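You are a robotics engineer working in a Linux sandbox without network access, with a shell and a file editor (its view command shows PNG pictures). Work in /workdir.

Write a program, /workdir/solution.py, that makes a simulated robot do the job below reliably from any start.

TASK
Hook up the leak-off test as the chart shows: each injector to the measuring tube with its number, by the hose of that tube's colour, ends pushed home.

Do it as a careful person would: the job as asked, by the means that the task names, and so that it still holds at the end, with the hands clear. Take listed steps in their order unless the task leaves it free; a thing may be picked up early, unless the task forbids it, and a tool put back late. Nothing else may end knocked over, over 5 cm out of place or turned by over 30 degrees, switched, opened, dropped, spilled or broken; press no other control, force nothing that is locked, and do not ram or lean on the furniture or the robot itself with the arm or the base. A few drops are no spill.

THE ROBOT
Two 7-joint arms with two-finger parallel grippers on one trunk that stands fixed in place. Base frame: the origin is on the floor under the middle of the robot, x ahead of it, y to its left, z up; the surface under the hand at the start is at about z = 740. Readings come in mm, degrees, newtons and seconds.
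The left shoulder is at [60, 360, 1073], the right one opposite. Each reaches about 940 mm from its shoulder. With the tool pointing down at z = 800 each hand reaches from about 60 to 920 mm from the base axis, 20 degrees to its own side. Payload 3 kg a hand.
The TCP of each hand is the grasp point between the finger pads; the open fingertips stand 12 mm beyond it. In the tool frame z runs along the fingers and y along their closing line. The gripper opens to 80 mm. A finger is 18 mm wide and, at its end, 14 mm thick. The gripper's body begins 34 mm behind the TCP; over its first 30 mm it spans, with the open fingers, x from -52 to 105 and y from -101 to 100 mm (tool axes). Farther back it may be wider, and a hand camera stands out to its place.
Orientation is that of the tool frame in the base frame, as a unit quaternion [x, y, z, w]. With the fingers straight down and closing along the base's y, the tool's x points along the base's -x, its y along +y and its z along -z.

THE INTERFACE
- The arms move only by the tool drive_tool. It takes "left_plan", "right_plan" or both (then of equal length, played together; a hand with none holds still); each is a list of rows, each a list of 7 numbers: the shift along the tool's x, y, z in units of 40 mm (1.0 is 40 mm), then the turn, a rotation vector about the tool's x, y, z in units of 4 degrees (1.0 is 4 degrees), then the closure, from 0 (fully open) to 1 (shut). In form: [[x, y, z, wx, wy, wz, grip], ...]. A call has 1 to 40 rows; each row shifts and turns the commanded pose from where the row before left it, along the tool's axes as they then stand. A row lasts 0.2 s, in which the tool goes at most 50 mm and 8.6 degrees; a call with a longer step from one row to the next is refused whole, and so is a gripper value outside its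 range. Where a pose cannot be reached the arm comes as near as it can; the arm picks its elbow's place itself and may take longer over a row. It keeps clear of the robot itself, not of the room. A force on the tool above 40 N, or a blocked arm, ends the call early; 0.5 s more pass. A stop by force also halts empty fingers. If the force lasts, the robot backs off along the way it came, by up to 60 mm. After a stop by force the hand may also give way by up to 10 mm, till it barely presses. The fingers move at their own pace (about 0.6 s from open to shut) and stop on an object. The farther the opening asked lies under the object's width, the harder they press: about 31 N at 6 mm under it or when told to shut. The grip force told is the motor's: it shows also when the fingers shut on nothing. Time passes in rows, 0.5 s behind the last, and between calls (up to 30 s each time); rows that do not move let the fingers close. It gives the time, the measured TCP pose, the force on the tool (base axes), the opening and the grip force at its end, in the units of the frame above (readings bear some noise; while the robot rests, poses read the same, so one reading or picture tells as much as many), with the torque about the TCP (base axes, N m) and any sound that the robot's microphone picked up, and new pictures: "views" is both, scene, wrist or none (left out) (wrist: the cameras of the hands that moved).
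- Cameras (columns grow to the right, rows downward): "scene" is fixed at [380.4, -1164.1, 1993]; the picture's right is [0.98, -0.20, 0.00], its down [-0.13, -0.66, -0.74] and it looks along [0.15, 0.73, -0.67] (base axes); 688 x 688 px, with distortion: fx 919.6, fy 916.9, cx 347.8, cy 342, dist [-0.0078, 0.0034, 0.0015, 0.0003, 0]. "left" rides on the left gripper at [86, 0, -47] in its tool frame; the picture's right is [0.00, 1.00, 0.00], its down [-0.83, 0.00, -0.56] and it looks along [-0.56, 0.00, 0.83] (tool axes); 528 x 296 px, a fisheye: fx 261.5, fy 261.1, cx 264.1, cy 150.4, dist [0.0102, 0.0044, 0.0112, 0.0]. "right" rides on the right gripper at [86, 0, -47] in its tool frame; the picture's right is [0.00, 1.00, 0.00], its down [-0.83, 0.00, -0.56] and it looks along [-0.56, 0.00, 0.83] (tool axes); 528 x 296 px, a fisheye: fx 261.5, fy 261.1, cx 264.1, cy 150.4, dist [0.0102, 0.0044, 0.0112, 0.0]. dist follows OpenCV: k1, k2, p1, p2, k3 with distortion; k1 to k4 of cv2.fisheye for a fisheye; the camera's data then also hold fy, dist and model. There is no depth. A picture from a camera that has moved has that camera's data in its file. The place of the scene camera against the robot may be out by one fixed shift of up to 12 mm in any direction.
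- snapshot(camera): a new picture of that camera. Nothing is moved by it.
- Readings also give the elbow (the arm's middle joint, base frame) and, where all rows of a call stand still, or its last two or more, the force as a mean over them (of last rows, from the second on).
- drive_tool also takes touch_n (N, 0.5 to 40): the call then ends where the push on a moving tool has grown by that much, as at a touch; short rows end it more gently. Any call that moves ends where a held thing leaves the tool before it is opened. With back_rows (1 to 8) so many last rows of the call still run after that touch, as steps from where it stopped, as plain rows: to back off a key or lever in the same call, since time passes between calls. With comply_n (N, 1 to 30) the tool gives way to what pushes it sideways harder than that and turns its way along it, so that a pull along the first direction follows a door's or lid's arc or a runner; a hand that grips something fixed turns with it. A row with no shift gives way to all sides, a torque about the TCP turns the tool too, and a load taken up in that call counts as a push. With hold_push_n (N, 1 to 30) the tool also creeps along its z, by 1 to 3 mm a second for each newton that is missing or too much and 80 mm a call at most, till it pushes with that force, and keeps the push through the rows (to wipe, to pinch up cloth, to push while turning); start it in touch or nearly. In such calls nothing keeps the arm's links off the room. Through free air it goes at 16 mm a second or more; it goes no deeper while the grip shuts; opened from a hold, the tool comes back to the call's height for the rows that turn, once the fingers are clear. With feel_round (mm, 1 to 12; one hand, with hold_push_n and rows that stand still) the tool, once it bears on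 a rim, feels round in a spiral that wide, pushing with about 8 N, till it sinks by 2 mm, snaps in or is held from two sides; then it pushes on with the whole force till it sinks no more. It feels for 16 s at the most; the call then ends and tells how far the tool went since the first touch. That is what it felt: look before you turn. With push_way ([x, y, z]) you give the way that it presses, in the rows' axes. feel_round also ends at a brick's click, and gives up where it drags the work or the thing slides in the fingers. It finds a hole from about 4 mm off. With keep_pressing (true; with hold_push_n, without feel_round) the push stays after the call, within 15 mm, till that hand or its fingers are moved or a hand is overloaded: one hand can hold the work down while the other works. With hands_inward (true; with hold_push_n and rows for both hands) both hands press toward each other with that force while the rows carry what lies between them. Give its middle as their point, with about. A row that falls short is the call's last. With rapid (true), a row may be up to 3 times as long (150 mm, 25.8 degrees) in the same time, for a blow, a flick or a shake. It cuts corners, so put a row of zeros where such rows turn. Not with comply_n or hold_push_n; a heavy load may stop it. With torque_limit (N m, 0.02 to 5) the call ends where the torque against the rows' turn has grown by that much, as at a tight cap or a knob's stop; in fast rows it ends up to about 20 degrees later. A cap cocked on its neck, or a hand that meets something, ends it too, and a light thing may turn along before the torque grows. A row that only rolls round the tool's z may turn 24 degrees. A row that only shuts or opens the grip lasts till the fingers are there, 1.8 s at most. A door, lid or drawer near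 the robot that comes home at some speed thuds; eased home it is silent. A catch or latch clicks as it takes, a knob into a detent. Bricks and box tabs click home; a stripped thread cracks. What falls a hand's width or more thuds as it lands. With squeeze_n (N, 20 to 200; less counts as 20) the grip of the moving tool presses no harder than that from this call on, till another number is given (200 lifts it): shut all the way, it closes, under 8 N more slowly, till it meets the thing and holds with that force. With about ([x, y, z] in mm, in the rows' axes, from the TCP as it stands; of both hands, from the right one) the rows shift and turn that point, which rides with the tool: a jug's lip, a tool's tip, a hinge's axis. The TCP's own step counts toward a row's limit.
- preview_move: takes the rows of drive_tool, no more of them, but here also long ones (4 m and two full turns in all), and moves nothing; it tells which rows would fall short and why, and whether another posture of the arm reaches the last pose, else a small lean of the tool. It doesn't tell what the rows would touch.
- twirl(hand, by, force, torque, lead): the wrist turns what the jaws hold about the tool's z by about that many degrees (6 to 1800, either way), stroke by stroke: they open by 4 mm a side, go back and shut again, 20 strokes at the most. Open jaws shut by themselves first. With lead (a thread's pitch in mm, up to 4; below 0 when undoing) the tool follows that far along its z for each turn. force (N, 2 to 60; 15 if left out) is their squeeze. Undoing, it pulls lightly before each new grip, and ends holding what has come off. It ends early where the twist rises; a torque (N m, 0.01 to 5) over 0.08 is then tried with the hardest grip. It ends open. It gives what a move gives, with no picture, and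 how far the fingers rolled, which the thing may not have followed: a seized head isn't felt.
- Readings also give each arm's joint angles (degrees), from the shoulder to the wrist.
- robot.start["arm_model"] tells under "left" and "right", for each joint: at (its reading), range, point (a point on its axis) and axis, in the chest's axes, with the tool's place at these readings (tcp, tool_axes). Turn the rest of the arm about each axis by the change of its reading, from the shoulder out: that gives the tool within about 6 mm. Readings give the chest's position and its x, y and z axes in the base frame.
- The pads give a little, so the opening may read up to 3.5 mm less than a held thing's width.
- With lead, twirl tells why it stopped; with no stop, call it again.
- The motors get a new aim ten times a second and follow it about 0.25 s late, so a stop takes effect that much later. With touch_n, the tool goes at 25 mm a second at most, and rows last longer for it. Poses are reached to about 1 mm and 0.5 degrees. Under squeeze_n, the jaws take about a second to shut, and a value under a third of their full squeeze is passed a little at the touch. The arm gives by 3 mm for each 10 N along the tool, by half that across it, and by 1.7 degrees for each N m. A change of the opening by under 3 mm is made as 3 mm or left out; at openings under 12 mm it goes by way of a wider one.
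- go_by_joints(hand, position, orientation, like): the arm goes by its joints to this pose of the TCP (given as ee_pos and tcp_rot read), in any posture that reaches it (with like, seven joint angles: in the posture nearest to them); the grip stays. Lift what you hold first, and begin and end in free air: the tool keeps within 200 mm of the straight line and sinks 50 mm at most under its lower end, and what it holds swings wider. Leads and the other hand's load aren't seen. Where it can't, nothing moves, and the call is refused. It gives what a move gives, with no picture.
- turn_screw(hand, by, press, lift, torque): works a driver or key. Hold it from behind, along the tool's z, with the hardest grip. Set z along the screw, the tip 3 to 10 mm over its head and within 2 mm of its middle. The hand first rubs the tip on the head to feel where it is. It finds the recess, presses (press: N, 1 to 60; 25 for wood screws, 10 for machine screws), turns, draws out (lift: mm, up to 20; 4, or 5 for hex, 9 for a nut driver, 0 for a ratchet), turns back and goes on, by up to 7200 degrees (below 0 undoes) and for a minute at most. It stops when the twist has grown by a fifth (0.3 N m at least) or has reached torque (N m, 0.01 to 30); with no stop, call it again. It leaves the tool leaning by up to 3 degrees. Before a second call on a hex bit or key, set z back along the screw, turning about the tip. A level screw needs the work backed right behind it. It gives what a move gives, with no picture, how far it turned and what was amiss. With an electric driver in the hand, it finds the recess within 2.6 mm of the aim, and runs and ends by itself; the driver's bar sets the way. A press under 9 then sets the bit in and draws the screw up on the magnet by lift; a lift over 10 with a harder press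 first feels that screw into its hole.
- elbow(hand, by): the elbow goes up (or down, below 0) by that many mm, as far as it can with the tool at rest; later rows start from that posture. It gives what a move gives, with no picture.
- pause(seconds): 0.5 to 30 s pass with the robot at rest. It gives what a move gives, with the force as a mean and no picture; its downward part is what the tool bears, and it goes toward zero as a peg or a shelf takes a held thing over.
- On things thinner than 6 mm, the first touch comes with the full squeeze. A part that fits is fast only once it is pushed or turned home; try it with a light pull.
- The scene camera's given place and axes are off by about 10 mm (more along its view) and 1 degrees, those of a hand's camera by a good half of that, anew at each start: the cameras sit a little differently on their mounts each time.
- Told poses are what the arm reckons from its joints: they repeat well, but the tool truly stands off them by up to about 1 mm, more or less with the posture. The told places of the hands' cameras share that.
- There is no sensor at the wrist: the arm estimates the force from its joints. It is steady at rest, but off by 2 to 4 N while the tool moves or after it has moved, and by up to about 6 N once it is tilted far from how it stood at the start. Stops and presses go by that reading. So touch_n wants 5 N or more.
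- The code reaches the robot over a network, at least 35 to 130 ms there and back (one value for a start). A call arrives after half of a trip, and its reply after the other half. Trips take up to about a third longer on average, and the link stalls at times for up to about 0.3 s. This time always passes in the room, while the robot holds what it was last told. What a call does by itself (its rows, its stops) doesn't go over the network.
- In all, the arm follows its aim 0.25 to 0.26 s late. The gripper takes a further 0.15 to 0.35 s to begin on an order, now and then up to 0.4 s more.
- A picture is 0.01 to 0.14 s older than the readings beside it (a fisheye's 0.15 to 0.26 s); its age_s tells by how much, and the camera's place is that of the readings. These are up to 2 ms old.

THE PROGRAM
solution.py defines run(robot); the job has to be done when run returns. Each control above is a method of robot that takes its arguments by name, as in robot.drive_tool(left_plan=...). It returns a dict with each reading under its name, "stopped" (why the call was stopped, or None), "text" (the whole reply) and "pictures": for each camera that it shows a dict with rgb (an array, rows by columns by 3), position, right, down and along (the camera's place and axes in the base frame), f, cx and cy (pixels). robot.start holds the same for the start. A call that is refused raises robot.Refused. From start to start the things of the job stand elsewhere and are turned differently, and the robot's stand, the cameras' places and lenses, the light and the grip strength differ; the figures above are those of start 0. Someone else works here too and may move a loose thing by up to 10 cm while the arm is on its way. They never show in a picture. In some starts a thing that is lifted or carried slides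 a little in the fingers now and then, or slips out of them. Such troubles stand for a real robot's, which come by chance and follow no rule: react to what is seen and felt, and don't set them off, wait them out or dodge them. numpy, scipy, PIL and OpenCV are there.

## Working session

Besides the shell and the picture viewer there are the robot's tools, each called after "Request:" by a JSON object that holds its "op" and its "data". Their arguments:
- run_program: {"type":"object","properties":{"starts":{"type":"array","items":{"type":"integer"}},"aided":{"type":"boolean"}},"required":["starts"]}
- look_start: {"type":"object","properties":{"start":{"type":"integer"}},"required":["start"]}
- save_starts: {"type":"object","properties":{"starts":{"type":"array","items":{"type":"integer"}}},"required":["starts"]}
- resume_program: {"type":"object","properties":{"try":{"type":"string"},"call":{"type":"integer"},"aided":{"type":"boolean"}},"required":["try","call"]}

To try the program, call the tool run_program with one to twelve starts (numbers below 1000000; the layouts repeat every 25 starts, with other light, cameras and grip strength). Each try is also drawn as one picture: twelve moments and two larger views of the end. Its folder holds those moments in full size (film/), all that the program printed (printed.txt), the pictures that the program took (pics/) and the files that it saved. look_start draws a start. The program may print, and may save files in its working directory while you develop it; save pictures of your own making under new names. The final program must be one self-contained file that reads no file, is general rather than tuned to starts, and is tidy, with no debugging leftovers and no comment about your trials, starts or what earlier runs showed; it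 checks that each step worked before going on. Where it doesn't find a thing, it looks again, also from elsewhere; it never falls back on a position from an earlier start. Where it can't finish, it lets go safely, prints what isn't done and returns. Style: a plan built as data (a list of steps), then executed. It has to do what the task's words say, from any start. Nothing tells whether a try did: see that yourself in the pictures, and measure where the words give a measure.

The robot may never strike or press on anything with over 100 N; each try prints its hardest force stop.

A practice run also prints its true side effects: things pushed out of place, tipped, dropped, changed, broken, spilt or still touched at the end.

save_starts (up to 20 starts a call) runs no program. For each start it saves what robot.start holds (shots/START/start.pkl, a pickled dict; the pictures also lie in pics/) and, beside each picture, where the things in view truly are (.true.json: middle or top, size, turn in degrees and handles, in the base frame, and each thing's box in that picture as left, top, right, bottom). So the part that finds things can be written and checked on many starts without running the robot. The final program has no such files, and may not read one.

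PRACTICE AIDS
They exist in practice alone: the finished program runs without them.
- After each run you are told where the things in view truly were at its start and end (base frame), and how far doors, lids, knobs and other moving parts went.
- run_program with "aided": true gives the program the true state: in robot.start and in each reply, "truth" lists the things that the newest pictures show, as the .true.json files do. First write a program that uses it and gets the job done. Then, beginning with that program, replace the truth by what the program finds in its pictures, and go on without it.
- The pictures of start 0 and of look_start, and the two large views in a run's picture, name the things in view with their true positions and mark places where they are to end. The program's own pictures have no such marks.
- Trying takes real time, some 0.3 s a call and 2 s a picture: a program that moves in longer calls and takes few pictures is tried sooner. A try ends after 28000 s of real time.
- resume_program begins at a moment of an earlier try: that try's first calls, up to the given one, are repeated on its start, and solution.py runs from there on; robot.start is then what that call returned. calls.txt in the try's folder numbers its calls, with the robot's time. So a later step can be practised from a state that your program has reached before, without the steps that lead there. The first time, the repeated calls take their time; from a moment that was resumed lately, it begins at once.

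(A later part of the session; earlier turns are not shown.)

```bash
cd /workdir && cat src/1_base.py src/2_see.py
```

```text
"""Hooks up the injector leak-off test.

The hand cameras locate the tube and injector ports, and are calibrated on them.  One hand
lifts a hose off the bench until its ends dangle.  The hands then take the two ends in the
air, the right one pushes its end into the tube and the left one its end into the injector.
Lengths are in mm, angles in degrees, positions in the base frame.
"""
import itertools
from copy import copy
from dataclasses import dataclass, replace

import cv2
import numpy as np
from scipy.ndimage import gaussian_filter, maximum_filter
from scipy.optimize import least_squares, linear_sum_assignment
from scipy.spatial.transform import Rotation

X, Y, Z = np.eye(3)
COLOURS = ('red', 'blue', 'yellow', 'green')

BENCH = 740.0
RADIUS, HALF, TIP = 7.0, 13.0, 10.0     # a hose end: radius and half length of its sleeve, length of its tip
HOSE_RADIUS = 2.5
CRUISE = 1000.0                         # the tool clears the kit and its hoses at this height
HOIST = 1410.0                          # a hose held at this height dangles clear of them
SPACING = {'tube': 42.0, 'injector': 65.0}
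HEIGHT = {'tube': 135.0, 'injector': 125.0}
SOLIDS = {                              # boxes about the middle of each row of ports
    'tube': [((0, -86, -135), (28, 86, 12)), ((-24, -100, -135), (51, 100, -128))],
    'injector': [((-45, -136, -125), (45, 136, -61)), ((-60, -156, -125), (60, 156, -118)),
                 ((-30, -110, -65), (30, 110, -52)), ((-16, -114, -65), (30, 114, 0))],
}


class Setback(Exception):
    """An attempt did not work; the step may be tried again."""


def unit(vector):
    return vector / max(np.linalg.norm(vector), 1e-9)


def gap(a, b):
    return float(np.linalg.norm(np.subtract(a, b)))


def wrap(angle):
    return (angle + 180.0) % 360.0 - 180.0


def heading(yaw, rise=0.0):
    yaw, rise = np.radians([yaw, rise])
    return np.array([np.cos(yaw) * np.cos(rise), np.sin(yaw) * np.cos(rise), np.sin(rise)])


def bearing(vector):
    return float(np.degrees(np.arctan2(vector[1], vector[0])))


def frame(yaw):
    return np.stack([heading(yaw), heading(yaw + 90), Z], axis=1)


def corners(low, high):
    return np.array(list(itertools.product(*zip(low, high))), float)


def grid(*ranges):
    return np.stack(np.meshgrid(*ranges, indexing='ij'), axis=-1).astype(float)


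@dataclass
class Pose:
    """A tool pose. With a positive pitch the fingers lean toward yaw; roll tips the hand about that heading."""
    position: np.ndarray
    yaw: float = 0.0
    pitch: float = 0.0
    roll: float = 0.0

    @property
    def angles(self):
        return np.array([self.yaw, self.pitch, self.roll])

    @property
    def axes(self):
        return Rotation.from_euler('ZXY', [self.yaw, self.roll, 180 - self.pitch], degrees=True).as_matrix()

    def shifted(self, shift):
        return replace(self, position=self.position + shift)

    def at_height(self, z):
        return self.shifted(Z * (z - self.position[2]))

    def toward(self, other, share):
        return Pose(self.position + share * (other.position - self.position),
                    *(self.angles + share * (other.angles - self.angles)))

    def steps_to(self, other, step, turn):
        return int(max(gap(self.position, other.position) / step, abs(self.angles - other.angles).sum() / turn)) + 1


@dataclass
class End:
    """A hose end: the middle of its sleeve, and the way its tip points."""
    colour: str
    centre: np.ndarray
    axis: np.ndarray
    score: float = 0.0

    def moved(self, axes, shift):
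        return replace(self, centre=axes @ self.centre + shift, axis=axes @ self.axis)


@dataclass
class Port:
    kind: str
    number: int
    mouth: np.ndarray
    yaw: float
    colour: str
    done: bool = False

    @property
    def inward(self):
        return heading(self.yaw) if self.kind == 'tube' else -Z

    @property
    def seat(self):
        """The hose end as it sits in this port."""
        return End(self.colour, self.mouth - HALF * self.inward, self.inward)

    def __str__(self):
        return f'{self.colour} hose to {self.kind} {self.number}'


@dataclass
class Row:
    """The four ports of the rack or of the injector block."""
    kind: str
    centre: np.ndarray
    yaw: float = 0.0

    @property
    def mouths(self):
        return self.centre + np.outer(np.arange(4) - 1.5, heading(self.yaw + 90)) * SPACING[self.kind]

    def clearance(self, points):
        """The least distance from the points to the solid parts that carry this row."""
        local = (points - self.centre) @ frame(self.yaw)
        return min(np.linalg.norm(local - np.clip(local, low, high), axis=1).min()
                   for low, high in SOLIDS[self.kind])
# ---------------------------------------------------------------- pictures

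def ramp(values, low, high):
    return np.clip((values - low) / (high - low), 0.0, 1.0)


class View:
    """A picture of a hand camera, with its fisheye model and its colour maps."""

    def __init__(self, picture, hand, mount, fingers=()):
        self.hand = hand
        self.rgb = np.asarray(picture['rgb'])
        self.focal = np.array([picture['f'], picture['fy']])
        self.middle = np.array([picture['cx'], picture['cy']])
        self.dist = np.asarray(picture['dist'], float)
        self.told_eye = np.asarray(picture['position'], float)
        self.told_axes = np.stack([picture['right'], picture['down'], picture['along']], axis=1)
        self.remount(mount)
        self.open = 1.0 - self.cover(fingers)
        self.smooth = cv2.GaussianBlur(self.rgb.astype(np.float32), (0, 0), 0.7) + 4.0
        self.paint = self.colour_maps()

    def remount(self, mount):
        """Applies a correction of the camera's place and turn on its mount."""
        self.eye = self.told_eye + self.told_axes @ mount[:3]
        self.axes = self.told_axes @ Rotation.from_rotvec(mount[3:], degrees=True).as_matrix()

    def stretch(self, angle):
        return 1.0 + sum(k * angle ** (2 * i + 2) for i, k in enumerate(self.dist))

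    def project(self, points):
        local = (points - self.eye) @ self.axes
        off = np.maximum(np.hypot(local[..., 0], local[..., 1]), 1e-9)
        angle = np.arctan2(off, local[..., 2])
        return self.middle + self.focal * local[..., :2] * (angle * self.stretch(angle) / off)[..., None]

    def rays(self, pixels):
        plane = (np.asarray(pixels, float) - self.middle) / self.focal
        off = angle = np.maximum(np.linalg.norm(plane, axis=-1, keepdims=True), 1e-9)
        for _ in range(6):
            angle = off / self.stretch(angle)
        return np.concatenate([plane * np.sin(angle) / off, np.cos(angle)], axis=-1) @ self.axes.T

    def on_level(self, pixels, z):
        rays = self.rays(pixels)
        return self.eye + rays * (z - self.eye[2]) / np.minimum(rays[..., 2:], -1e-3)

    def sample(self, image, points):
        pixels = self.project(points).astype(np.float32).reshape(-1, points.shape[-2], 2)
        return cv2.remap(image, pixels, None, cv2.INTER_LINEAR).reshape(points.shape[:-1] + image.shape[2:])

    def cover(self, bodies):
        """A mask of the pixels that convex bodies, each given by its corners, take up."""
        mask = np.zeros(self.rgb.shape[:2], np.uint8)
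        for body in bodies:
            pairs = np.array(list(itertools.combinations(body, 2)))
            points = np.linspace(pairs[:, 0], pairs[:, 1], 6).reshape(-1, 3)
            points = points[(points - self.eye) @ self.axes[:, 2] > 5]
            if len(points) > 2:
                cv2.fillConvexPoly(mask, cv2.convexHull(np.round(self.project(points)).astype(np.int32)), 1)
        return mask.astype(np.float32)

    def colour_maps(self):
        red, blue = (np.log(self.smooth[..., channel] / self.smooth[..., 1]) for channel in (0, 2))
        lit = ramp(self.smooth.max(axis=2), 22, 36)
        yellow = -blue - 1.25 * red
        maps = {
            'red': ramp(red + 0.35 * blue, 0.34, 0.72) * ramp(blue, -0.85, -0.6),
            'blue': ramp(blue - 0.5 * red, 0.12, 0.48) * ramp(-red, -0.25, -0.05),
            'yellow': ramp(yellow, 0.26, 0.7) * ramp(red, -0.15, -0.03),
            'green': ramp(-red, -0.02, 0.4) * ramp(-blue, 0.1, 0.25),
            'wood': ramp(red, 0.1, 0.17) * ramp(-blue, 0.16, 0.24) * ramp(-abs(yellow - 0.05), -0.36, -0.24),
        }
        maps = {name: image * lit for name, image in maps.items()}
        maps['hose'] = np.max([maps[colour] for colour in COLOURS], axis=0)
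        return maps


# ---------------------------------------------------------------- finding the ports

def dark_dots(rgb):
    """The middles of small dark spots on a plain pale ground."""
    grey = cv2.GaussianBlur(cv2.cvtColor(rgb, cv2.COLOR_RGB2GRAY).astype(np.float32), (0, 0), 0.6)
    square = np.ones((3, 3), np.uint8)
    dots = []
    for size in (7, 13, 21):
        disc = cv2.getStructuringElement(cv2.MORPH_ELLIPSE, (size, size))
        ground = cv2.morphologyEx(grey, cv2.MORPH_CLOSE, disc)
        depth = (ground - grey) / (ground + 5) * (ground > 40)
        peaks = (depth >= cv2.dilate(depth, disc)) & (depth > 0.3)
        for row, column in np.argwhere(peaks[size:-size, size:-size]) + size:
            if any(abs(column - u) + abs(row - v) < 5 for u, v in dots):
                continue
            window = np.s_[row - size:row + size + 1, column - size:column + size + 1]
            patch, low = grey[window], grey[row, column]
            labels = cv2.connectedComponents((patch < (ground[row, column] + low) / 2).astype(np.uint8))[1]
            spot = (labels == labels[size, size]).astype(np.uint8)
            if spot.sum() > spot[1:-1, 1:-1].sum():
                continue
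            spot = cv2.dilate(spot, square)
            rim = cv2.dilate(spot, square) > spot
            level, tint = np.median(patch[rim]), np.median(rgb[window][rim], axis=0)
            if patch[rim].std() > 0.16 * level or np.ptp(tint) > 0.42 * tint.max() or low > 0.68 * level:
                continue
            weight = ramp(-patch, -0.9 * level, -0.8 * low - 0.2 * level) * spot
            rows, columns = np.mgrid[window]
            dots.append((np.average(columns, weights=weight), np.average(rows, weights=weight)))
    return np.array(dots).reshape(-1, 2)


def rows_seen(view, dots, kind):
    """Every run of four dots that is spaced like this kind of port."""
    points = view.on_level(dots, BENCH + HEIGHT[kind])
    points = points[(np.linalg.norm(points - view.eye, axis=1) < 420) & (points[:, 0] > 550)]
    for first, last in itertools.permutations(points, 2):
        step = (last - first) / 3
        if abs(np.linalg.norm(step) / SPACING[kind] - 1) < 0.12 and abs(step[0]) < 0.4 * step[1]:
            if sum(np.linalg.norm(points - first - i * step, axis=1).min() for i in (1, 2)) < 5:
                yield Row(kind, (first + last) / 2, bearing(step) - 90)


def agreed_row(sightings, kind):
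    """The row of ports that at least two pictures agree on, or None."""
    found = [(view, row) for view, dots in sightings for row in rows_seen(view, dots, kind)]
    groups = [[(view, row) for view, row in found if gap(row.centre, seed.centre) < 16] for _, seed in found]
    group = max(groups, key=lambda group: len({view for view, _ in group}), default=[])
    if len({view for view, _ in group}) < 2:
        return None
    return Row(kind, np.mean([row.centre for _, row in group], axis=0), np.mean([row.yaw for _, row in group]))


def adjust(sightings, rows):
    """Fits the rows and both camera mounts to all the dots.

    Returns the rows, the mounts and how many dots each camera contributed.
    """
    def unpack(x):
        fitted = [Row(row.kind, x[12 + 4 * i:15 + 4 * i], x[15 + 4 * i]) for i, row in enumerate(rows)]
        mounts = {'left': x[:6], 'right': x[6:12]}
        for view, _ in sightings:
            view.remount(mounts[view.hand])
        return fitted, mounts, np.vstack([row.mouths for row in fitted])

    def misfit(x, matches):
        fitted, _, mouths = unpack(x)
        errors = [(view.project(mouths[which]) - dots).ravel() for view, which, dots in matches]
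        heights = [row.centre[2] - BENCH - HEIGHT[row.kind] for row in fitted]
        return np.concatenate(errors + [x[:12] * np.tile([0.06] * 3 + [0.6] * 3, 2), heights])

    x = np.concatenate([np.zeros(12)] + [[*row.centre, row.yaw] for row in rows])
    for gate, scale in ((20, 4.0), (8, 1.0), (2.5, 0.5)):
        mouths, matches = unpack(x)[2], []
        for view, dots in sightings:
            if len(dots):
                distances = np.linalg.norm(view.project(mouths)[:, None] - dots, axis=2)
                which = np.nonzero(distances.min(axis=1) < gate)[0]
                matches.append((view, which, dots[distances.argmin(axis=1)[which]]))
        x = least_squares(misfit, x, args=(matches,), loss='cauchy', f_scale=scale).x
    counts = {hand: sum(len(which) for view, which, _ in matches if view.hand == hand) for hand in ('left', 'right')}
    return (*unpack(x)[:2], counts)


def hole_offset(view, port):
    """How far off its known place the port's hole shows, or None if it is not seen."""
    offsets = view.eye + view.rays(dark_dots(view.rgb)) * gap(view.eye, port.mouth) - port.mouth
    return min((offset for offset in offsets if np.linalg.norm(offset) < 5.5), key=np.linalg.norm, default=None)


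def tube_colours(views, rack):
    """The colour of each tube, read from its label on top of the rack."""
    patch = np.array([(x, y, 12) for x in range(5, 24, 3) for y in range(-12, 13, 3)]) @ frame(rack.yaw).T
    votes = np.array([[sum(view.sample(view.paint[colour], mouth + patch).mean() for view in views)
                       for colour in COLOURS] for mouth in rack.mouths])
    return [COLOURS[i] for i in linear_sum_assignment(-votes)[1]]


# ---------------------------------------------------------------- finding the hose ends

def outline(eye, end):
    """Points on the sleeve's outline as seen from eye, six on each flank and each face, and their normals."""
    side = unit(np.cross(end.axis, eye - end.centre))
    up = np.cross(side, end.axis)
    angles = np.radians([25, 40, 53, 127, 140, 155])[:, None]
    points = [end.centre + way * RADIUS * side + np.outer(np.linspace(-10, 10, 6), end.axis) for way in (-1, 1)]
    tangents = [np.tile(way * end.axis, (6, 1)) for way in (-1, 1)]
    for way in (-1, 1):
        rim = -up if way * (eye - end.centre) @ end.axis > HALF else up
        points.append(end.centre + way * HALF * end.axis + RADIUS * (np.cos(angles) * side + np.sin(angles) * rim))
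        tangents.append(way * (np.sin(angles) * -side + np.cos(angles) * rim))
    points = np.vstack(points)
    normals = np.cross(np.vstack(tangents), eye - points)
    return points, normals / np.linalg.norm(normals, axis=1, keepdims=True)


def edges(view, end, width):
    """Looks for the sleeve's edge within width of each point of its outline.

    Returns how far outside the points it lies, and how clear it is there, from 0 to 1.
    """
    points, normals = outline(view.eye, end)
    pixel = max(gap(view.eye, end.centre) / view.focal[0], 0.5)
    margins = np.arange(-round(width / pixel) - 3, round(width / pixel) + 4) * pixel
    rgb, paint, free = (view.sample(image, points + margins[:, None, None] * normals)
                        for image in (view.smooth, view.paint[end.colour], view.open))
    step = np.linalg.norm(rgb[4:-2] - rgb[2:-4], axis=-1) / (np.linalg.norm(rgb[:3].mean(axis=0), axis=-1) + 40)
    strength = step * np.maximum(paint[:-6], paint[1:-5]) * (1 - 0.75 * paint[6:]) * free.min(axis=0) + 1e-3
    return margins[3:-3] @ strength ** 3 / np.sum(strength ** 3, axis=0), ramp(strength.max(axis=0), 0.02, 0.14)


def likeness(view, end, width=1.0):
    """How well the picture shows a sleeve there, from 0 to 1."""
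    parts = edges(view, end, width)[1].reshape(4, -1).mean(axis=1)
    core = view.sample(view.paint[end.colour], (outline(view.eye, end)[0] + end.centre) / 2).mean()
    return float((parts.mean() * 0.7 + np.sort(parts)[1] * 0.3) * ramp(core, 0.2, 0.7))


def fit_end(views, end):
    """Fits the sleeve's outline to the pictures, starting from a guess."""
    for width in (5, 4, 3, 2, 1.5, 1.5):
        offsets, clarity = np.hstack([edges(view, end, width) for view in views])
        points, normals = np.hstack([outline(view.eye, end) for view in views])
        across = np.linalg.svd(end.axis[None])[2][1:] / HALF
        slopes = np.hstack([normals, normals @ across.T * ((points - end.centre) @ end.axis)[:, None]])
        change = np.zeros(5)
        for _ in range(5):
            weights = clarity / (1 + ((slopes @ change - offsets) / (0.3 * width)) ** 2)
            change = np.linalg.solve(slopes.T * weights @ slopes + 0.05 * np.eye(5), slopes.T * weights @ offsets)
        end = End(end.colour, end.centre + change[:3], unit(end.axis + change[3:] @ across))
    return replace(end, score=float(np.mean([likeness(view, end) for view in views])))


def held_offset(view, end):
    """How far off a sleeve between the fingers shows: along its axis by its front face, sideways by its flanks."""
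    side = unit(np.cross(end.axis, view.eye - end.centre))
    shift = np.zeros(3)
    for width in (8, 4, 2):
        offsets, clarity = np.reshape(edges(view, replace(end, centre=end.centre + shift), width), (2, 4, -1))
        left, right, _, front = (offsets * clarity).sum(axis=1) / (clarity.sum(axis=1) + 0.01)
        shift = shift + front * end.axis + (right - left) / 2 * side
    return shift


def dangling_ends(views, colour, middle, reach, step):
    """The ends of this colour that hang within reach of a point, the clearest first."""
    points = middle + grid(*[np.arange(-half, half + 1, step) for half in reach])
    votes = []
    for view in views:
        mask = cv2.resize(view.paint[colour] * view.open, None, fx=2, fy=2) > 0.4
        depth = cv2.resize(cv2.distanceTransform(mask.astype(np.uint8), cv2.DIST_L2, 5) / 2, view.open.shape[::-1])
        radius = view.sample(depth, points) * np.linalg.norm(points - view.eye, axis=-1) / view.focal[0]
        votes.append(ramp(radius, 2.0, 6.5) * (0.5 + 0.5 * ramp(-radius, -12, -9)))
    votes = gaussian_filter(np.sum(votes, axis=0) - 0.8 * np.max(votes, axis=0), 2.5 / step)
    peaks = (votes >= maximum_filter(votes, int(24 / step) | 1)) & (votes > 0.1)
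    axes = [-Z] + [heading(yaw, -58) for yaw in range(0, 360, 60)]
    centres = points[peaks][np.argsort(-votes[peaks])[:5]]
    ends = [fit_end(views, End(colour, centre, axis)) for centre in centres for axis in axes]
    ends = [end for end in ends if end.score > 0.5 and end.axis[2] < -0.4 and (abs(end.centre - middle) < reach).all()]
    ends.sort(key=lambda end: -end.score)
    return [end for i, end in enumerate(ends) if all(gap(end.centre, other.centre) > 20 for other in ends[:i])]


# ---------------------------------------------------------------- finding a hose on the bench

@dataclass
class Piece:
    """A straight piece of hose: how clearly it is seen, and how much lies where the fingers would go."""
    centre: np.ndarray
    yaw: float
    score: float
    clutter: float


def band_kernels(yaw, pitch):
    """Averaging kernels along a line: over a hose, just beside it, and under the two fingers."""
    along, across = np.abs(grid(*[np.arange(-32, 33, pitch)] * 2, [0])[:, :, 0] @ frame(yaw)).transpose(2, 0, 1)[:2]
    bands = [ramp(-along, -length - pitch, -length) * ramp(-abs(across - middle), -width - pitch, -width)
             for length, middle, width in ((10, 0, 0.5), (8, 5.5, 0.5), (10.5, 16.5, 8))]
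    return [band / band.sum() for band in bands]


def find_pieces(views, colour, middle, reach, pitch=1.0):
    """The pieces of a hose that all these pictures show at the height of middle, within reach of it."""
    points = middle + grid(np.arange(-reach[0], reach[0], pitch), np.arange(-reach[1], reach[1], pitch), [0])[:, :, 0]
    own, wood, hose = ([view.sample(view.paint[name] * view.open, points) for view in views]
                       for name in (colour, 'wood', 'hose'))
    taken = np.maximum(np.mean(hose, axis=0), 0.4 * (1 - np.max(wood, axis=0)))
    yaws, scores, clutter = np.arange(0, 180, 7.5), [], []
    for yaw in yaws:
        over, beside, fingers = band_kernels(yaw, pitch)
        scores.append(np.min([cv2.filter2D(image, -1, over - beside) for image in own], axis=0))
        clutter.append(cv2.filter2D(taken, -1, fingers))
    best, score = np.argmax(scores, axis=0), np.max(scores, axis=0)
    peaks = np.argwhere((score >= maximum_filter(score, 4)) & (score > 0.45))
    return [Piece(points[i, j], yaws[best[i, j]], float(score[i, j]), float(clutter[best[i, j]][i, j])) for i, j in peaks]
```

```bash
cd /workdir && cat src/3_arm.py dev/debug.py
```

```text
# ---------------------------------------------------------------- the arms

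def lattice(low, high, step=14):
    return grid(*[np.linspace(a, b, int((b - a) // step) + 2) for a, b in zip(low, high)]).reshape(-1, 3)


def finger_boxes(opening):
    """The pads and their brackets, as pairs of opposite corners in the tool frame."""
    half = opening / 2
    return [np.array(box) * (1, side, 1) for side in (-1, 1)
            for box in (((-9.5, half, -8), (9.5, half + 14, 12)), ((-11, half + 3, -34), (11, half + 30, -8)))]


HAND = np.vstack([lattice((-32, -101, -100), (32, 101, -34), 22), lattice((-52, -30, -110), (105, 30, -40), 22),
                  *[lattice(*np.sort(box, axis=0), 12) for box in finger_boxes(20)]])
GRIP = End('', np.array([1.7, 0.0, 9.3]), heading(0, 40))   # how a hose end is to lie in the tool frame


def pose_for(end, yaw, held=GRIP, roll=0.0):
    """The tool pose at this yaw and roll in which an end that is held so comes to be where this one is."""
    ahead, _, up = end.axis @ Pose(end.centre, yaw, 180, roll).axes
    pose = Pose(end.centre, yaw, np.degrees(np.arctan2(ahead, -up) + np.arctan2(held.axis[0], held.axis[2])), roll)
    return pose.shifted(-pose.axes @ held.centre)


def viewing_pose(point, yaw):
    """The tool pose at this yaw whose camera sees a dangling end from close by."""
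    return Pose(point - 80 * heading(yaw) + 55 * Z, yaw, 22)


def taking_pose(end, yaw):
    """The tool pose at this yaw that grips a dangling end squarely."""
    _, left, up = end.axis @ frame(yaw)
    return pose_for(end, yaw, roll=np.degrees(np.arctan2(left, -up)))


class Arm:
    """The readings of one arm, where it was last told to be, and what it holds."""

    def __init__(self, hand, start):
        self.hand = hand
        self.side = 1 if hand == 'left' else -1
        self.shoulder = np.array([60.0, 360.0 * self.side, 1073.0])
        self.mount = np.zeros(6)
        self.gape = 80.0
        self.held = None    # a hose end in the tool frame, as long as it lies fit for plugging
        self.pose = Pose(np.zeros(3))
        self.read(start)
        self.resync()

    def read(self, reply):
        self.position = np.array(reply[f'{self.hand}_ee_pos'], float)
        self.axes = Rotation.from_quat(reply[f'{self.hand}_tcp_rot']).as_matrix()
        self.force = np.array(reply[f'{self.hand}_force'], float)
        self.opening = reply[f'{self.hand}_opening']
        self.swivel = reply[f'{self.hand}_joint angles'][2]
        if not self.on_sleeve:
            self.held = None

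    @property
    def loaded(self):
        return self.gape == 0 and self.opening > 1.8

    @property
    def on_sleeve(self):
        return self.gape == 0 and abs(self.opening - 2 * RADIUS + 1.2) < 2.2

    def resync(self):
        yaw, roll, turn = Rotation.from_matrix(self.axes).as_euler('ZXY', degrees=True)
        self.pose = Pose(self.position, self.pose.yaw + wrap(yaw - self.pose.yaw), wrap(180 - turn), roll)
        self.aim = self.position, self.axes

    @property
    def lag(self):
        """How far the hand stands off its aim; added to a pose nearby, it makes up for that."""
        return self.pose.position - self.position

    def unwound(self, pose):
        """The same pose with its yaw inside the range of this wrist."""
        return replace(pose, yaw=wrap(pose.yaw + 60 * self.side) - 60 * self.side)

    def slack(self, pose):
        """A rough measure of how far inside this arm's reach a pose lies."""
        wrist = pose.position - 207 * pose.axes[:, 2] - self.shoulder
        spin = 160 - abs(self.unwound(pose).yaw + 60 * self.side)
        return min(705 - np.hypot(np.hypot(*wrist[:2]) - 88, wrist[2]), 3 * spin)

    def wrist_bend(self, pose):
        """How far the fingers point inward out of the arm's plane; with too little of it, the wrist may turn over."""
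        return pose.axes[:, 2] @ heading(bearing(pose.position - self.shoulder) - 90 * self.side)

    def row_to(self, pose):
        """The next row of a plan, which takes the aim on to this pose."""
        position, axes = self.aim
        shift = (pose.position - position) @ axes / 40
        spin = Rotation.from_matrix(axes.T @ pose.axes).as_rotvec(degrees=True) / 4
        self.pose, self.aim = pose, (pose.position, pose.axes)
        return [float(value) for value in (*shift, *spin, 1 - self.gape / 80)]

    def over_to(self, goal):
        """A path that rises, crosses above everything on the bench, and comes down."""
        return [pose.at_height(max(pose.position[2], CRUISE)) for pose in (self.pose, goal)] + [goal]

    def backed(self, distance):
        return self.pose.shifted(-distance * self.pose.axes[:, 2])

    def facing(self, x, aside, z, pitch, yaw=80.0):
        """A pose so far to this arm's own side, with the fingers toward the other side."""
        return Pose(np.array([x, aside * self.side, z]), -yaw * self.side, pitch)


def plans_for(paths, step, turn):
    """The rows that take each arm's aim along its path, in step, with a last row to settle."""
    plans = {f'{arm.hand}_plan': [] for arm in paths}
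    for goals in list(zip(*paths.values())) + [[path[-1] for path in paths.values()]]:
        legs = [(arm, arm.pose, arm.unwound(goal)) for arm, goal in zip(paths, goals)]
        count = max(start.steps_to(goal, step, turn) for _, start, goal in legs)
        for arm, start, goal in legs:
            plans[f'{arm.hand}_plan'] += [arm.row_to(start.toward(goal, (i + 1) / count)) for i in range(count)]
    return plans


class Rig:
    """Plays paths of tool poses on one arm or on both, and takes pictures."""

    def __init__(self, robot):
        self.robot = robot
        self.left, self.right = self.arms = [Arm(hand, robot.start) for hand in ('left', 'right')]
        self.sounds = ''

    def other(self, arm):
        return self.right if arm is self.left else self.left

    def call(self, control, **arguments):
        try:
            reply = getattr(self.robot, control)(**arguments)
        except self.robot.Refused as refusal:
            for arm in self.arms:
                arm.resync()
            raise Setback(f'{control} was refused: {refusal}')
        for arm in self.arms:
            arm.read(reply)
        self.sounds += ''.join(line for line in reply['text'].splitlines() if line.startswith('heard'))
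        return reply['stopped']

    def drive(self, paths, step=44.0, turn=8.0, **options):
        """Plays a path for each of these arms, in step; returns why it was stopped, if it was."""
        plans = plans_for(paths, step, turn)
        for first in range(0, max(map(len, plans.values())), 40):
            stopped = self.call('drive_tool', **{name: rows[first:first + 40] for name, rows in plans.items()}, **options)
            if stopped:
                for arm in paths:
                    arm.resync()
                return stopped
        return None

    def reaches(self, arm, path):
        return 'every row is in reach' in self.robot.preview_move(**plans_for({copy(arm): path}, 100, 20))['text']

    def move(self, paths, step=44.0, turn=8.0, tolerance=4.5):
        """Plays paths through free air, and checks that the hands arrived and lost nothing."""
        loaded = [arm for arm in self.arms if arm.loaded]
        goals = {arm: path[-1:] for arm, path in paths.items()}
        for arm, (goal,) in goals.items():
            if arm.position[2] > CRUISE - 50 and gap(arm.position, goal.position) > 150:
                self.raise_elbow(arm)
        for plan in (paths, goals):
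            stopped = self.drive(plan, step, turn)
            if not all(arm.loaded for arm in loaded):
                raise Setback('the hose slipped out of the fingers')
            if stopped:
                raise Setback(f'the move was stopped: {stopped}')
            misses = {arm: np.linalg.norm(arm.lag) for arm in paths}
            for arm in paths:
                if misses[arm] > 4.5:
                    arm.resync()
            if max(misses.values()) < tolerance:
                return
        arm = max(misses, key=misses.get)
        if not self.drive({arm: [arm.pose.at_height(max(arm.position[2], CRUISE + 120))]}, step=20):
            self.go_upright(arm, arm.facing(600, max(arm.side * arm.position[1], 100), max(arm.position[2], CRUISE + 120), 28))
        raise Setback('a hand did not get where it was sent')

    def raise_elbow(self, arm):
        """The elbow sinks sideways as the hand turns, which would bring joints to their ends in time."""
        if 25 < abs(arm.swivel) < 85:
            self.call('elbow', hand=arm.hand, by=400)
            arm.resync()

    def go_upright(self, arm, pose):
        """Goes by the joints to a pose in free air, which undoes any twist of shoulder or wrist."""
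        self.call('go_by_joints', hand=arm.hand, position=pose.position.tolist(),
                  orientation=Rotation.from_matrix(pose.axes).as_quat().tolist(), like=[0, 20, 0, 105, 0, 60, -45])
        arm.pose = arm.unwound(pose)
        arm.resync()

    def jaws(self, arm, gape):
        if gape != arm.gape:
            arm.gape = gape
            self.call('drive_tool', **{f'{arm.hand}_plan': [[0.0] * 6 + [1 - gape / 80]]})

    def look(self, arm):
        picture = self.robot.snapshot(camera=arm.hand)['pictures'][arm.hand]
        fingers = [arm.position + corners(*box) @ arm.axes.T for box in finger_boxes(arm.opening)]
        return View(picture, arm.hand, arm.mount, fingers if arm.gape else ())

    def look_from(self, arm, path, step=44.0):
        self.move({arm: path}, step, tolerance=80)
        return self.look(arm)


# ======== debug wrapper (dev builds only)
import time as _time, pickle as _pickle, traceback as _tb
_LOG = open('log.txt', 'w'); _S = {'t': 0, 'n': 0, 'truth': None, 'views': []}
def _f(v):
    if isinstance(v, End): return f"End({v.colour[:1]} {np.round(v.centre,1).tolist()} {np.round(v.axis*100).astype(int).tolist()} s{v.score:.2f})"
    if isinstance(v, Piece): return f"Pc(z{v.centre[2]:.0f} s{v.score:.2f} c{v.clutter:.2f})"
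    if isinstance(v, Pose): return f"P({np.round(v.position).astype(int).tolist()} {v.yaw:.0f} {v.pitch:.0f} {v.roll:.0f})"
    if isinstance(v, Arm): return v.hand[0].upper()
    if isinstance(v, View): return f"v{v.n}"
    if isinstance(v, Port): return f"{v.kind[0]}{v.number}"
    if isinstance(v, np.ndarray): return str(np.round(v, 1).tolist())
    if isinstance(v, (list, tuple)): return '[' + ' '.join(_f(x) for x in v) + ']'
    if isinstance(v, float): return f'{v:.2f}'
    return str(v)
def say(*a): print(f"#{_S['n']} {_S['t']:.0f}s", *[_f(x) for x in a], file=_LOG, flush=True)
def _things():
    T = _S['truth'] or []
    return T.get('things', T) if isinstance(T, dict) else T
class _Proxy:
    def __init__(s, robot): s._r = robot; s.start = robot.start; s.Refused = robot.Refused
    def __getattr__(s, name):
        def call(**kw):
            r = getattr(s._r, name)(**kw); _S['n'] += 1
            _S['t'] = r.get('time_s', _S['t'])
            if r.get('truth'): _S['truth'] = r['truth']
            extra = [l for l in r['text'].split('\n') if l and not l.startswith(('time_s', 'left_', 'right_', 'chest', 'left joints', 'right joints', 'pictures', 'truth', 'stops so far'))]
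            if name == 'elbow': say('   elbow', kw['hand'][0], np.round(_S['last'].get(kw['hand'] + '_joint angles', [0])[2:3]), np.round(r[kw['hand'] + '_joint angles']).astype(int))
            if name == 'preview_move':
                if 'every row' not in r['text']: say('   preview', r['text'][:200])
                return r
            if name not in ('snapshot', 'elbow') and (extra or r['stopped']) and extra != ['heard: snap']: say('   !!', ''.join(k[0].upper() for k in kw if 'plan' in k), str(extra)[:260])
            _S['last'] = {**_S.get('last', {}), **r}
            return r
        return call
def _trace(cls, name, enter=True):
    if not hasattr(cls, name): return
    f = getattr(cls, name)
    def g(self, *a, **k):
        if enter: say(name, *a)
        try: r = f(self, *a, **k)
        except Setback as e:
            if not getattr(e, 'told', 0): say('  XX', name, str(e)[:100]); e.told = 1
            raise
        if r is not None: say('  ->', name, r)
        return r
    setattr(cls, name, g)
for _n in ('pick', 'plug', 'unplug', 'let_go', 'park'): _trace(Job, _n)
for _n in ('survey', 'best_hold', 'take', 'take_ends', 'lift', 'inspect'): _trace(Job, _n, False)
Job.note = lambda self, *a: say('    ', *a)
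_take = Job.take
def _take2(self, taker, holder, colour):
    _take(self, taker, holder, colour); say('   took', taker, taker.pose, np.round(_S['last'][taker.hand + '_joint angles']).astype(int))
Job.take = _take2
_de = dangling_ends
def dangling_ends(views, colour, middle, reach, step):
    r = _de(views, colour, middle, reach, step)
    T = [t for t in _things() if t['name'] == colour + ' hose end' and t['centre'][2] < 1300]
    say('   ends', views, [e if step < 5 else (e.centre.round(), e.score) for e in r[:2]], *(['true', [(np.array(t['centre']), t['tilt']) for t in T]] if T else [])); return r
_gauge = Job.gauge
def _gauge2(self, arm, view):
    was = arm.held; r = _gauge(self, arm, view)
    E = [t for t in _things() if t['name'] == was.colour + ' hose end']
    B = np.array([GRIP.axis, Y, np.cross(GRIP.axis, Y)])
    t = min(E, key=lambda t: gap(t['centre'], arm.position)) if E else None
    say('   gauge', arm, 'was', B @ (was.centre - GRIP.centre), f'{np.degrees(np.arctan2(was.axis[2], was.axis[0])) - 40:.0f}deg', 'now', B @ (arm.held.centre - GRIP.centre) if arm.held else None, 'y', float(r),
        *(['true', B @ ((np.array(t['centre']) - arm.position) @ arm.axes - GRIP.centre), 'tilt', t['tilt']] if t else []), 'grip', _S['last'][arm.hand + '_grasp_force'], float(arm.opening))
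    return r
Job.gauge = _gauge2
_attempt = attempt
class _Enough(Exception): pass
def attempt(steps):
    try:
        for action, *arguments in steps: action(*arguments)
    except Setback as setback:
        print('Setback:', f"#{_S['n']}", str(setback)[:70]); _S['set'] = _S.get('set', 0) + 1
        if _S['set'] >= MAX_SETBACKS: raise _Enough()
MAX_SETBACKS = 6
_look = Rig.look
def _look2(self, arm):
    v = _look(self, arm); v.n = _S['n']
    _S['views'].append(dict(n=v.n, hand=arm.hand, position=arm.position, axes=arm.axes, opening=arm.opening, mount=arm.mount, pose=(arm.pose.position, arm.pose.yaw, arm.pose.pitch), truth=_things(), pic={k: x for k, x in _S['last']['pictures'][arm.hand].items() if k != 'rgb'}))
    cv2.imwrite(f'v{v.n:03d}.png', v.rgb[:, :, ::-1])
    return v
Rig.look = _look2
_drive = Rig.drive
def _drive2(self, paths, *a, **k):
    r = _drive(self, paths, *a, **k)
    for arm, path in paths.items():
        e = arm.position - path[-1].position
        if k.get('step', 9) > 2.6 and (r or np.linalg.norm(e) > 4.5 or np.linalg.norm(arm.force) > 11): say('     drive', arm, path[-1], 'err', e, 'F', arm.force, 'o', float(arm.opening), np.round(_S['last'][arm.hand + '_joint angles']).astype(int))
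    return r
Rig.drive = _drive2
_jaws = Rig.jaws
def _jaws2(self, arm, g):
    _jaws(self, arm, g)
    if g == 0 and arm.position[2] < 900: say('     shut', arm, arm.pose, 'z', float(arm.position[2]), 'F', arm.force, 'o', float(arm.opening))
Rig.jaws = _jaws2
_np = Job.number_ports
def _np2(self, c):
    _np(self, c); say('kit', [(r.centre, float(r.yaw)) for r in self.rows], [a.mount for a in self.arms], c)
Job.number_ports = _np2
_run = run
def run(robot):
    t = _time.time()
    try: _run(_Proxy(robot))
    except _Enough: print('ENOUGH')
    except Exception: print(_tb.format_exc()[-400:])
    _pickle.dump(_S['views'], open('views.pkl', 'wb'))
    print('calls', _S['n'], 'pics', len(_S['views']), 'sim', _S['t'], 'real', round(_time.time() - t))
```

```bash
cd /workdir && cat src/4_job.py
```

```text
# ---------------------------------------------------------------- the job

PLUGGING_YAW = {'tube': 180.0, 'injector': -45.0}
LEANS = ((0, 0), (0, 12), (0, 20), (-18, 12), (18, 12), (-18, 20), (18, 20))    # skew and pitch of a grip on the bench
HOIST_YAWS = (80.0, -10.0, 35.0)
PROBES = ((0, 0), (2, 0), (-2, 0), (4, 0), (-4, 0), (0, 2), (0, -2), (6, 0), (-6, 0))


class Job(Rig):
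    def __init__(self, robot):
        super().__init__(robot)
        self.rows, self.ports = [], {}
        self.tried = []
        self.misses = 0

    def stand_aside(self, *arms):
        rests = {arm: arm.facing(690, 560, 1030, 0, 45) for arm in arms}
        self.move({arm: arm.over_to(rest) for arm, rest in rests.items()}, tolerance=80)
        for arm, rest in rests.items():
            if abs(arm.swivel) > 25:
                self.go_upright(arm, rest)

    # ---- the kit

    def survey(self):
        """Finds the two rows of ports, and calibrates each hand camera on the row at its side."""
        sightings = []

        def sight(arm, pose):
            if arm.slack(pose) > 0:
                view = self.look_from(arm, arm.over_to(pose))
                sightings.append((view, dark_dots(view.rgb)))

        for kind, arm in (('tube', self.right), ('injector', self.left)):
            self.stand_aside(self.other(arm))
            for x, aside, z, pitch in ((650, 50, 990, 10), (650, -50, 990, 10), (690, 0, 960, 20), (660, 130, 970, 15),
                                       (660, -130, 970, 15), (600, 0, 1000, 25), (720, 0, 1000, 5)):
                sight(arm, Pose(np.array([x, 140 * arm.side + aside, z]), 0, pitch))
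                row = agreed_row(sightings, kind)
                if row:
                    break
            else:
                raise Setback(f'the {kind} ports were not found')
            for x, aside, z, yaw, pitch in ((-75, -60, 960, 35, 15), (-70, 0, 935, 0, 30), (-75, 60, 960, -35, 15),
                                            (-70, 0, 1000, 0, -15), (-150, 0, 950, 0, 5),
                                            (-90, -110 * arm.side, 965, -20 * arm.side, 18)):
                sight(arm, Pose(row.centre * (1, 1, 0) + (x, aside, z), yaw, pitch))
        self.rows, mounts, counts = adjust(sightings, [agreed_row(sightings, kind) for kind in SPACING])
        if min(counts.values()) < 14:
            raise Setback('too few ports were seen to calibrate the cameras')
        for arm in self.arms:
            arm.mount = mounts[arm.hand]
        self.number_ports(tube_colours([view for view, _ in sightings], self.rows[0]))

    def number_ports(self, colours):
        """As on the chart, both rows count outward from where they meet."""
        self.middle = np.mean([row.centre for row in self.rows], axis=0)
        for row in self.rows:
            order = np.argsort(np.linalg.norm(row.mouths - self.middle, axis=1))
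            for number, i in enumerate(order, 1):
                colour = colours[i] if row.kind == 'tube' else self.ports['tube', number].colour
                self.ports[row.kind, number] = Port(row.kind, number, row.mouths[i], row.yaw, colour)

    def pair(self, number):
        return [self.ports[kind, number] for kind in SPACING]

    def hooked(self, number):
        return bool(self.ports) and all(port.done for port in self.pair(number))

    def clearance(self, pose):
        """The least distance between the kit and the hand in this pose."""
        return min(row.clearance(pose.position + HAND @ pose.axes.T) for row in self.rows)

    def intrusion(self, pose):
        """How far the hand in this pose reaches in among the hoses that are hooked up."""
        sides = [port.mouth[1] for port in self.ports.values() if self.hooked(port.number)]
        if not sides:
            return 0.0
        x, y, z = (pose.position + HAND @ pose.axes.T).T
        depths = np.min([x - self.middle[0] + 200, y - min(sides) + 40, max(sides) + 40 - y, 950 - z], axis=0)
        return max(depths.max(), 0.0)

    def look_over(self, x, y, pitch):
        """A picture of each half of the bench, from above."""
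        self.move({arm: arm.over_to(Pose(self.middle * (1, 1, 0) + (x, y + 230 * arm.side, CRUISE), 0, pitch))
                   for arm in self.arms}, tolerance=80)
        for arm in self.arms:
            self.jaws(arm, 80.0)
        return [self.look(arm) for arm in self.arms]

    # ---- getting a hose off the bench

    def best_hold(self, pieces, arms, near=None):
        """The cost, arm, tool pose and piece of the safest grip on one of these pieces of hose."""
        def doubt(piece):
            return (400 * piece.clutter + 80 * (1 - piece.score) + (piece.centre[2] - BENCH)
                    + 80 * sum(gap(piece.centre, spot) < 25 for spot in self.tried)
                    + (0.0 if near is None else 0.2 * gap(piece.centre, near)))

        holds = []
        for piece, arm, turn, (skew, pitch) in itertools.product(sorted(pieces, key=doubt)[:150], arms, (0, 180), LEANS):
            lowest = BENCH + 0.6 + heading(pitch)[:2] @ (12, 9)
            pose = Pose(piece.centre, piece.yaw + turn + skew, pitch).at_height(max(piece.centre[2] + 4, lowest))
            slack = min(arm.slack(pose), arm.slack(pose.at_height(CRUISE)))
            if slack > 10 and (room := self.clearance(pose)) > 8:
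                cost = (doubt(piece) + self.intrusion(pose) - min(room, 30) - min(slack, 60) / 3 + pitch + abs(skew)
                        + abs(wrap(pose.yaw + 80 * arm.side)) / 5 - arm.side * pose.position[1] / 30)
                holds.append((cost, arm, pose, piece))
        return min(holds, key=lambda hold: hold[0], default=(np.inf, None, None, None))

    def search(self, colour):
        """The arm and the pose by which the hose may be gripped, judging from afar."""
        middle = np.array([self.middle[0] - 140, self.middle[1], BENCH + HOSE_RADIUS])
        holds = []
        for lookout in ((-140, 0, -25), (-200, 100, -15), (-200, -100, -15), (-100, 0, -25)):
            views = self.look_over(*lookout)
            pieces = [piece for view in views for piece in find_pieces([view], colour, middle, (220, 640), pitch=1.5)]
            holds.append(self.best_hold(pieces, self.arms))
            if holds[-1][0] < 90:
                break
        _, arm, pose, _ = min(holds, key=lambda hold: hold[0])
        if not arm:
            raise Setback(f'no part of the {colour} hose lies open to a grip')
        return arm, pose

    def examine(self, arm, colour, rough):
        """The pose by which to grip the hose, measured in pictures from close above it."""
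        views = []
        for ahead, aside, up in ((15, -35, 100), (15, 35, 100), (-25, 0, 90)):
            pose = Pose(rough.position + frame(rough.yaw) @ (ahead, aside, up), rough.yaw, -15)
            while self.clearance(pose) < 20 or self.intrusion(pose) > self.intrusion(rough) + 15:
                pose = pose.shifted(10 * Z)
            rise = [level.at_height(max(arm.position[2], pose.position[2])) for level in (arm.pose, pose)]
            views.append(self.look_from(arm, rise + [pose] if views else arm.over_to(pose)))
        for heights in ((0, 4, 8), range(12, 70, 4)):
            levels = [rough.at_height(BENCH + HOSE_RADIUS + height).position for height in heights]
            pieces = [piece for level in levels for piece in find_pieces(views, colour, level, (90, 90))]
            cost, _, pose, piece = self.best_hold(pieces, [arm], rough.position)
            if cost < 200:
                return pose
        self.tried.append(rough.position)
        raise Setback(f'the {colour} hose cannot be gripped where it was seen')

    def pick(self, colour):
        arm, rough = self.search(colour)
        self.stand_aside(self.other(arm))
        pose = self.examine(arm, colour, rough)
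        self.tried.append(pose.position)
        self.jaws(arm, 19.0)
        height = max(arm.position[2], pose.position[2] + 70)
        self.move({arm: [arm.pose.at_height(height), pose.at_height(height)]}, step=30)
        self.raise_elbow(arm)
        self.move({arm: [pose.shifted(14 * Z)]}, step=25)
        self.drive({arm: [pose.shifted(arm.lag)]}, step=4, touch_n=12)
        if arm.position[2] < pose.position[2] + 3:
            self.jaws(arm, 0.0)
        if not arm.loaded or arm.opening > 2 * HOSE_RADIUS + 1:
            self.jaws(arm, 19.0)
            self.move({arm: [arm.pose.shifted(20 * Z), arm.pose.at_height(CRUISE)]}, step=25)
            raise Setback(f'the grip missed the {colour} hose')
        top = self.hoist_pose(arm)
        outward = max(arm.side * (pose.position[1] - top.position[1]), 0) * arm.side * Y
        self.move({arm: [arm.pose.shifted(260 * Z), top.shifted(outward)]}, step=20, turn=5)

    def lift(self, number):
        """Gets the hose into a hand, with both of its ends out of their ports."""
        for port in self.pair(number):
            if port.done:
                self.unplug(port)
        if not any(arm.loaded for arm in self.arms):
            self.pick(self.pair(number)[0].colour)

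    # ---- taking the ends in the air

    def hoist_pose(self, arm, yaw=80.0):
        return arm.facing(min(self.middle[0] - 150, 615), 70, HOIST, 28, yaw)

    def watch(self, taker, colour, poses, count, *space):
        """Looks from pose after pose, until that many pictures in a row agree on ends that hang still."""
        views = []
        for pose in (pose for pose in poses if taker.slack(pose) > 10):
            views = views[1 - count:] + [self.look_from(taker, [pose], step=36)]
            if len(views) == count:
                ends = [end for end in dangling_ends(views, colour, *space) if end.score > 0.8]
                if ends:
                    return ends
        raise Setback(f'no dangling end of the {colour} hose is seen')

    def spot_end(self, taker, holder, colour):
        """The dangling end nearest to the taker, found from afar and then measured from close by."""
        places = [holder.position * (1, 1, 0) + (ahead, 370 * taker.side, z) for ahead, z in
                  ((-50, 1110), (45, 1150), (140, 1100), (30, 1060), (-60, 1080), (50, 1180), (140, 1080))]
        poses = [Pose(place, bearing(holder.position - place), 48) for place in places]
        ends = self.watch(taker, colour, poses, 3, holder.position - 355 * Z, (160, 170, 165), 6)
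        rough = max(ends, key=lambda end: taker.side * end.centre[1]).centre
        poses = [viewing_pose(rough, -taker.side * yaw) for yaw in (45, 71, 97, 122, 85, 50, 80, 110, 65)]
        self.move({taker: [viewing_pose(rough, -taker.side * 80).shifted(80 * taker.side * Y)]}, tolerance=80)
        return min(self.watch(taker, colour, poses, 4, rough, (45, 45, 60), 3), key=lambda end: gap(end.centre, rough))

    def gauge(self, arm, view):
        """Measures how far along the held end lies in the fingers; returns how far to the side it shows."""
        end = arm.held.moved(arm.axes, arm.position)
        offset = held_offset(view, end)
        arm.held = replace(arm.held, centre=arm.held.centre + offset @ end.axis * arm.held.axis)
        if not -4 < (arm.held.centre - GRIP.centre) @ GRIP.axis < 6:
            arm.held = None
        return offset @ arm.axes[:, 1]

    def take(self, taker, holder, colour):
        """Grips a dangling end by its sleeve, with the hand leaning back from the hose above it."""
        self.jaws(taker, 80.0)
        end = self.spot_end(taker, holder, colour)
        self.raise_elbow(taker)
        poses = [taking_pose(end, -taker.side * yaw) for yaw in range(70, 131, 10)]
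        for pose in sorted(poses, key=lambda pose: abs(abs(pose.yaw) - 88) + abs(pose.roll) + 8 * max(48 - pose.pitch, 0)):
            path = [viewing_pose(end.centre, pose.yaw)] + [pose.shifted(-back * heading(pose.yaw)) for back in (60, 35, 0)]
            if pose.pitch > 37 and taker.wrist_bend(pose) > 0.42 and self.reaches(taker, path):
                break
        else:
            raise Setback(f'the dangling {colour} end points the wrong way')
        self.jaws(taker, 42.0)
        self.move({taker: path[:-1]}, step=24, turn=6)
        self.move({taker: [pose.shifted(taker.lag)]}, step=12)
        held = end.moved(taker.axes.T, -taker.position @ taker.axes)
        self.jaws(taker, 0.0)
        if taker.on_sleeve:
            taker.held = replace(held, centre=held.centre * (1, 0, 1), axis=unit(held.axis * (1, 0, 1)))
            self.gauge(taker, self.look(taker))
        if not taker.held:
            self.jaws(taker, 42.0)
            self.move({taker: [pose.shifted(-110 * heading(pose.yaw))]}, step=20)
            raise Setback(f'the dangling {colour} end was missed')

    def take_ends(self, number):
        """Changes grips until each hand holds an end fit for plugging."""
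        for _ in range(2):
            holder = max(self.arms, key=lambda arm: (arm.held is not None, arm.loaded))
            taker = self.other(holder)
            if taker.held:
                return
            top = self.hoist_pose(holder)
            if taker.loaded:
                beside = self.hoist_pose(taker).shifted(-60 * Z)
                self.move({holder: holder.over_to(top), taker: taker.over_to(beside)}, step=22, turn=6)
                self.jaws(taker, 60.0)
                self.move({taker: [beside.shifted(20 * Z), beside.shifted(200 * taker.side * Y + 40 * X)]}, step=25)
            else:
                self.stand_aside(taker)
            top = self.hoist_pose(holder, HOIST_YAWS[self.misses % len(HOIST_YAWS)])
            self.move({holder: holder.over_to(top)}, step=22, turn=6)
            self.misses += 1
            self.take(taker, holder, self.pair(number)[0].colour)
            self.misses = 0

    # ---- plugging

    def arm_for(self, port):
        return self.right if port.kind == 'tube' else self.left

    def push(self, arm, port, spot):
        """Pushes the held end in at this spot by stages, and rocks it if it binds. Tells whether it got in."""
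        held, yaw = arm.held, arm.pose.yaw
        up = np.cross(heading(yaw + 90), port.inward)

        def pose(depth, tilt=0.0):
            axis = heading(tilt)[:2] @ (port.inward, up)
            return pose_for(End(port.colour, spot + depth * port.inward - (HALF + TIP) * axis, axis), yaw, held)

        self.move({arm: [pose(-4)]}, step=10)
        lag, unloaded, self.sounds = arm.lag, arm.force, ''
        for depth in range(6, 30, 2):
            self.drive({arm: [pose(depth).shifted(lag)]}, step=2.5)
            short, force = (pose(TIP).position - arm.position) @ port.inward, (unloaded - arm.force) @ port.inward
            self.note(short, force)
            if force > 15 and short > TIP - 2.8:
                self.move({arm: [pose(-4)]}, step=6)
                return False
            if 'snap' in self.sounds or force > 24 or not arm.held:
                break
        for tilt in (6, -6, 11, -11):
            if 'snap' not in self.sounds and arm.held:
                self.drive({arm: [pose(depth, tilt).shifted(lag)]}, step=2, turn=2)
                self.note('rock', tilt, (pose(TIP, tilt).position - arm.position) @ port.inward, (unloaded - arm.force) @ port.inward)
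        return True

    def note(self, *a):
        pass

    def insert(self, arm, port):
        """Aims the held end by a picture of it and its hole, and feels for the hole. Tells whether it snapped home."""
        view, aside = self.look(arm), arm.axes[:, 1]
        shown, hole, spot = self.gauge(arm, view), hole_offset(view, port), port.mouth
        if hole is not None:
            spot = spot + hole @ port.inward * port.inward + (hole @ aside - shown) * aside
        self.note('aim', arm.held, spot - port.mouth, hole is not None)
        for probe in PROBES:
            if not arm.held:
                break
            if self.push(arm, port, spot + np.dot(probe, (np.cross(aside, port.inward), aside))):
                return 'snap' in self.sounds
        return False

    def plug(self, kind, number):
        port = self.ports[kind, number]
        arm = self.arm_for(port)
        if not arm.held:
            raise Setback(f'the end for {kind} {number} is not held')
        before = pose_for(port.seat, port.yaw + PLUGGING_YAW[kind], arm.held).shifted(-45 * port.inward)
        waiting = self.left.facing(self.middle[0] - 130, self.ports['tube', number].mouth[1] + 300, 1030, 30, 60)
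        if kind == 'tube':
            above = Pose(before.position * (1, 1, 0) + (-90, 0, 1060), 130)
            self.move({self.left: [waiting.shifted(80 * Z - 60 * Y), waiting], arm: [above, before.at_height(980)]}, step=24, turn=6)
        else:
            self.move({arm: [before.shifted(40 * Z - 50 * X)]}, step=20, turn=5)
        self.move({arm: [before]}, step=16, turn=5)
        if not self.insert(arm, port):
            arm.held = None
            self.move({arm: [before]}, step=6, turn=3)
            self.move({arm: [before.at_height(980) if kind == 'tube' else waiting]}, step=16, turn=5)
            raise Setback(f'the end did not snap into {kind} {number}')
        port.done = True
        self.drive({arm: [replace(arm.pose, position=arm.position + port.inward)]}, step=4)
        self.jaws(arm, 23.0)
        view = self.look_from(arm, [arm.backed(50)], step=15)
        self.note('seated', likeness(view, port.seat, 2.5))
        self.move({arm: [arm.backed(60)]}, step=25)
        self.stand_aside(arm)

    def unplug(self, port):
        """Pulls a seated end out, so that the other end of its hose can be taken in the air."""
        arm = self.arm_for(port)
        home = pose_for(port.seat, port.yaw + PLUGGING_YAW[port.kind])
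        self.jaws(arm, 25.0)
        self.move({arm: arm.over_to(home.shifted(-100 * home.axes[:, 2]))})
        self.move({arm: [home.shifted(-15 * home.axes[:, 2])]}, step=15)
        self.drive({arm: [home.shifted(arm.lag)]}, step=3, touch_n=12)
        self.jaws(arm, 0.0)
        port.done = False
        if arm.on_sleeve:
            self.move({arm: [home.shifted(-20 * port.inward), home.shifted(-45 * port.inward)]}, step=3)
            arm.held = GRIP if arm.on_sleeve else None
        else:
            self.jaws(arm, 25.0)
            self.move({arm: [arm.backed(100)]}, step=15)

    def inspect(self):
        """Checks that every end that was plugged is still in its port."""
        views = []
        for lookout in ((-150, 0, 10), (-190, 70, 15), (-190, -70, 15)):
            views += self.look_over(*lookout)
            self.note([round(max(likeness(view, port.seat, 2.5) for view in views), 2) for port in self.ports.values() if port.done])
            missing = [port for port in self.ports.values()
                       if port.done and max(likeness(view, port.seat, 2.5) for view in views) < 0.4]
            if not missing:
                return
        for port in missing:
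            port.done = False
        raise Setback(f'an end came out again: {missing[0]}')

    def let_go(self, arm):
        """Lays whatever the hand holds on the bench, and takes the hand clear."""
        try:
            if arm.loaded:
                self.move({arm: arm.over_to(arm.facing(self.middle[0] - 170, 200, BENCH + 80, 0))}, step=20, turn=5)
        finally:
            self.jaws(arm, 60.0)
        self.stand_aside(arm)


# ---------------------------------------------------------------- the plan

@dataclass
class Stage:
    """Steps that are run in their order, and again from the first one until the goal is met."""
    goal: object
    steps: list
    attempts: int


def make_plan(job):
    plan = [Stage(lambda: bool(job.ports), [(job.survey,)], 2)]
    for number in (1, 2, 3, 4):
        steps = [(job.lift, number), (job.take_ends, number), (job.plug, 'tube', number),
                 (job.plug, 'injector', number), (job.inspect,)]
        plan.append(Stage(lambda number=number: job.hooked(number), steps, 8))
    return plan


def attempt(steps):
    try:
        for action, *arguments in steps:
            action(*arguments)
    except Setback as setback:
        print('Setback:', setback)


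def run(robot):
    job = Job(robot)
    plan = make_plan(job)
    while stage := next((stage for stage in plan if stage.attempts and not stage.goal()), None):
        stage.attempts -= 1
        attempt(stage.steps)
        if not (stage.attempts or stage.goal()):
            for arm in sorted(job.arms, key=lambda arm: arm.loaded):
                attempt([(job.let_go, arm)])
            if not job.ports:
                break
    for arm in job.arms:
        attempt([(job.let_go, arm)])
    for port in job.ports.values():
        if not port.done:
            print('Not done:', port)
    if not job.ports:
        print('Not done: the kit was not found, no hose is hooked up')
```

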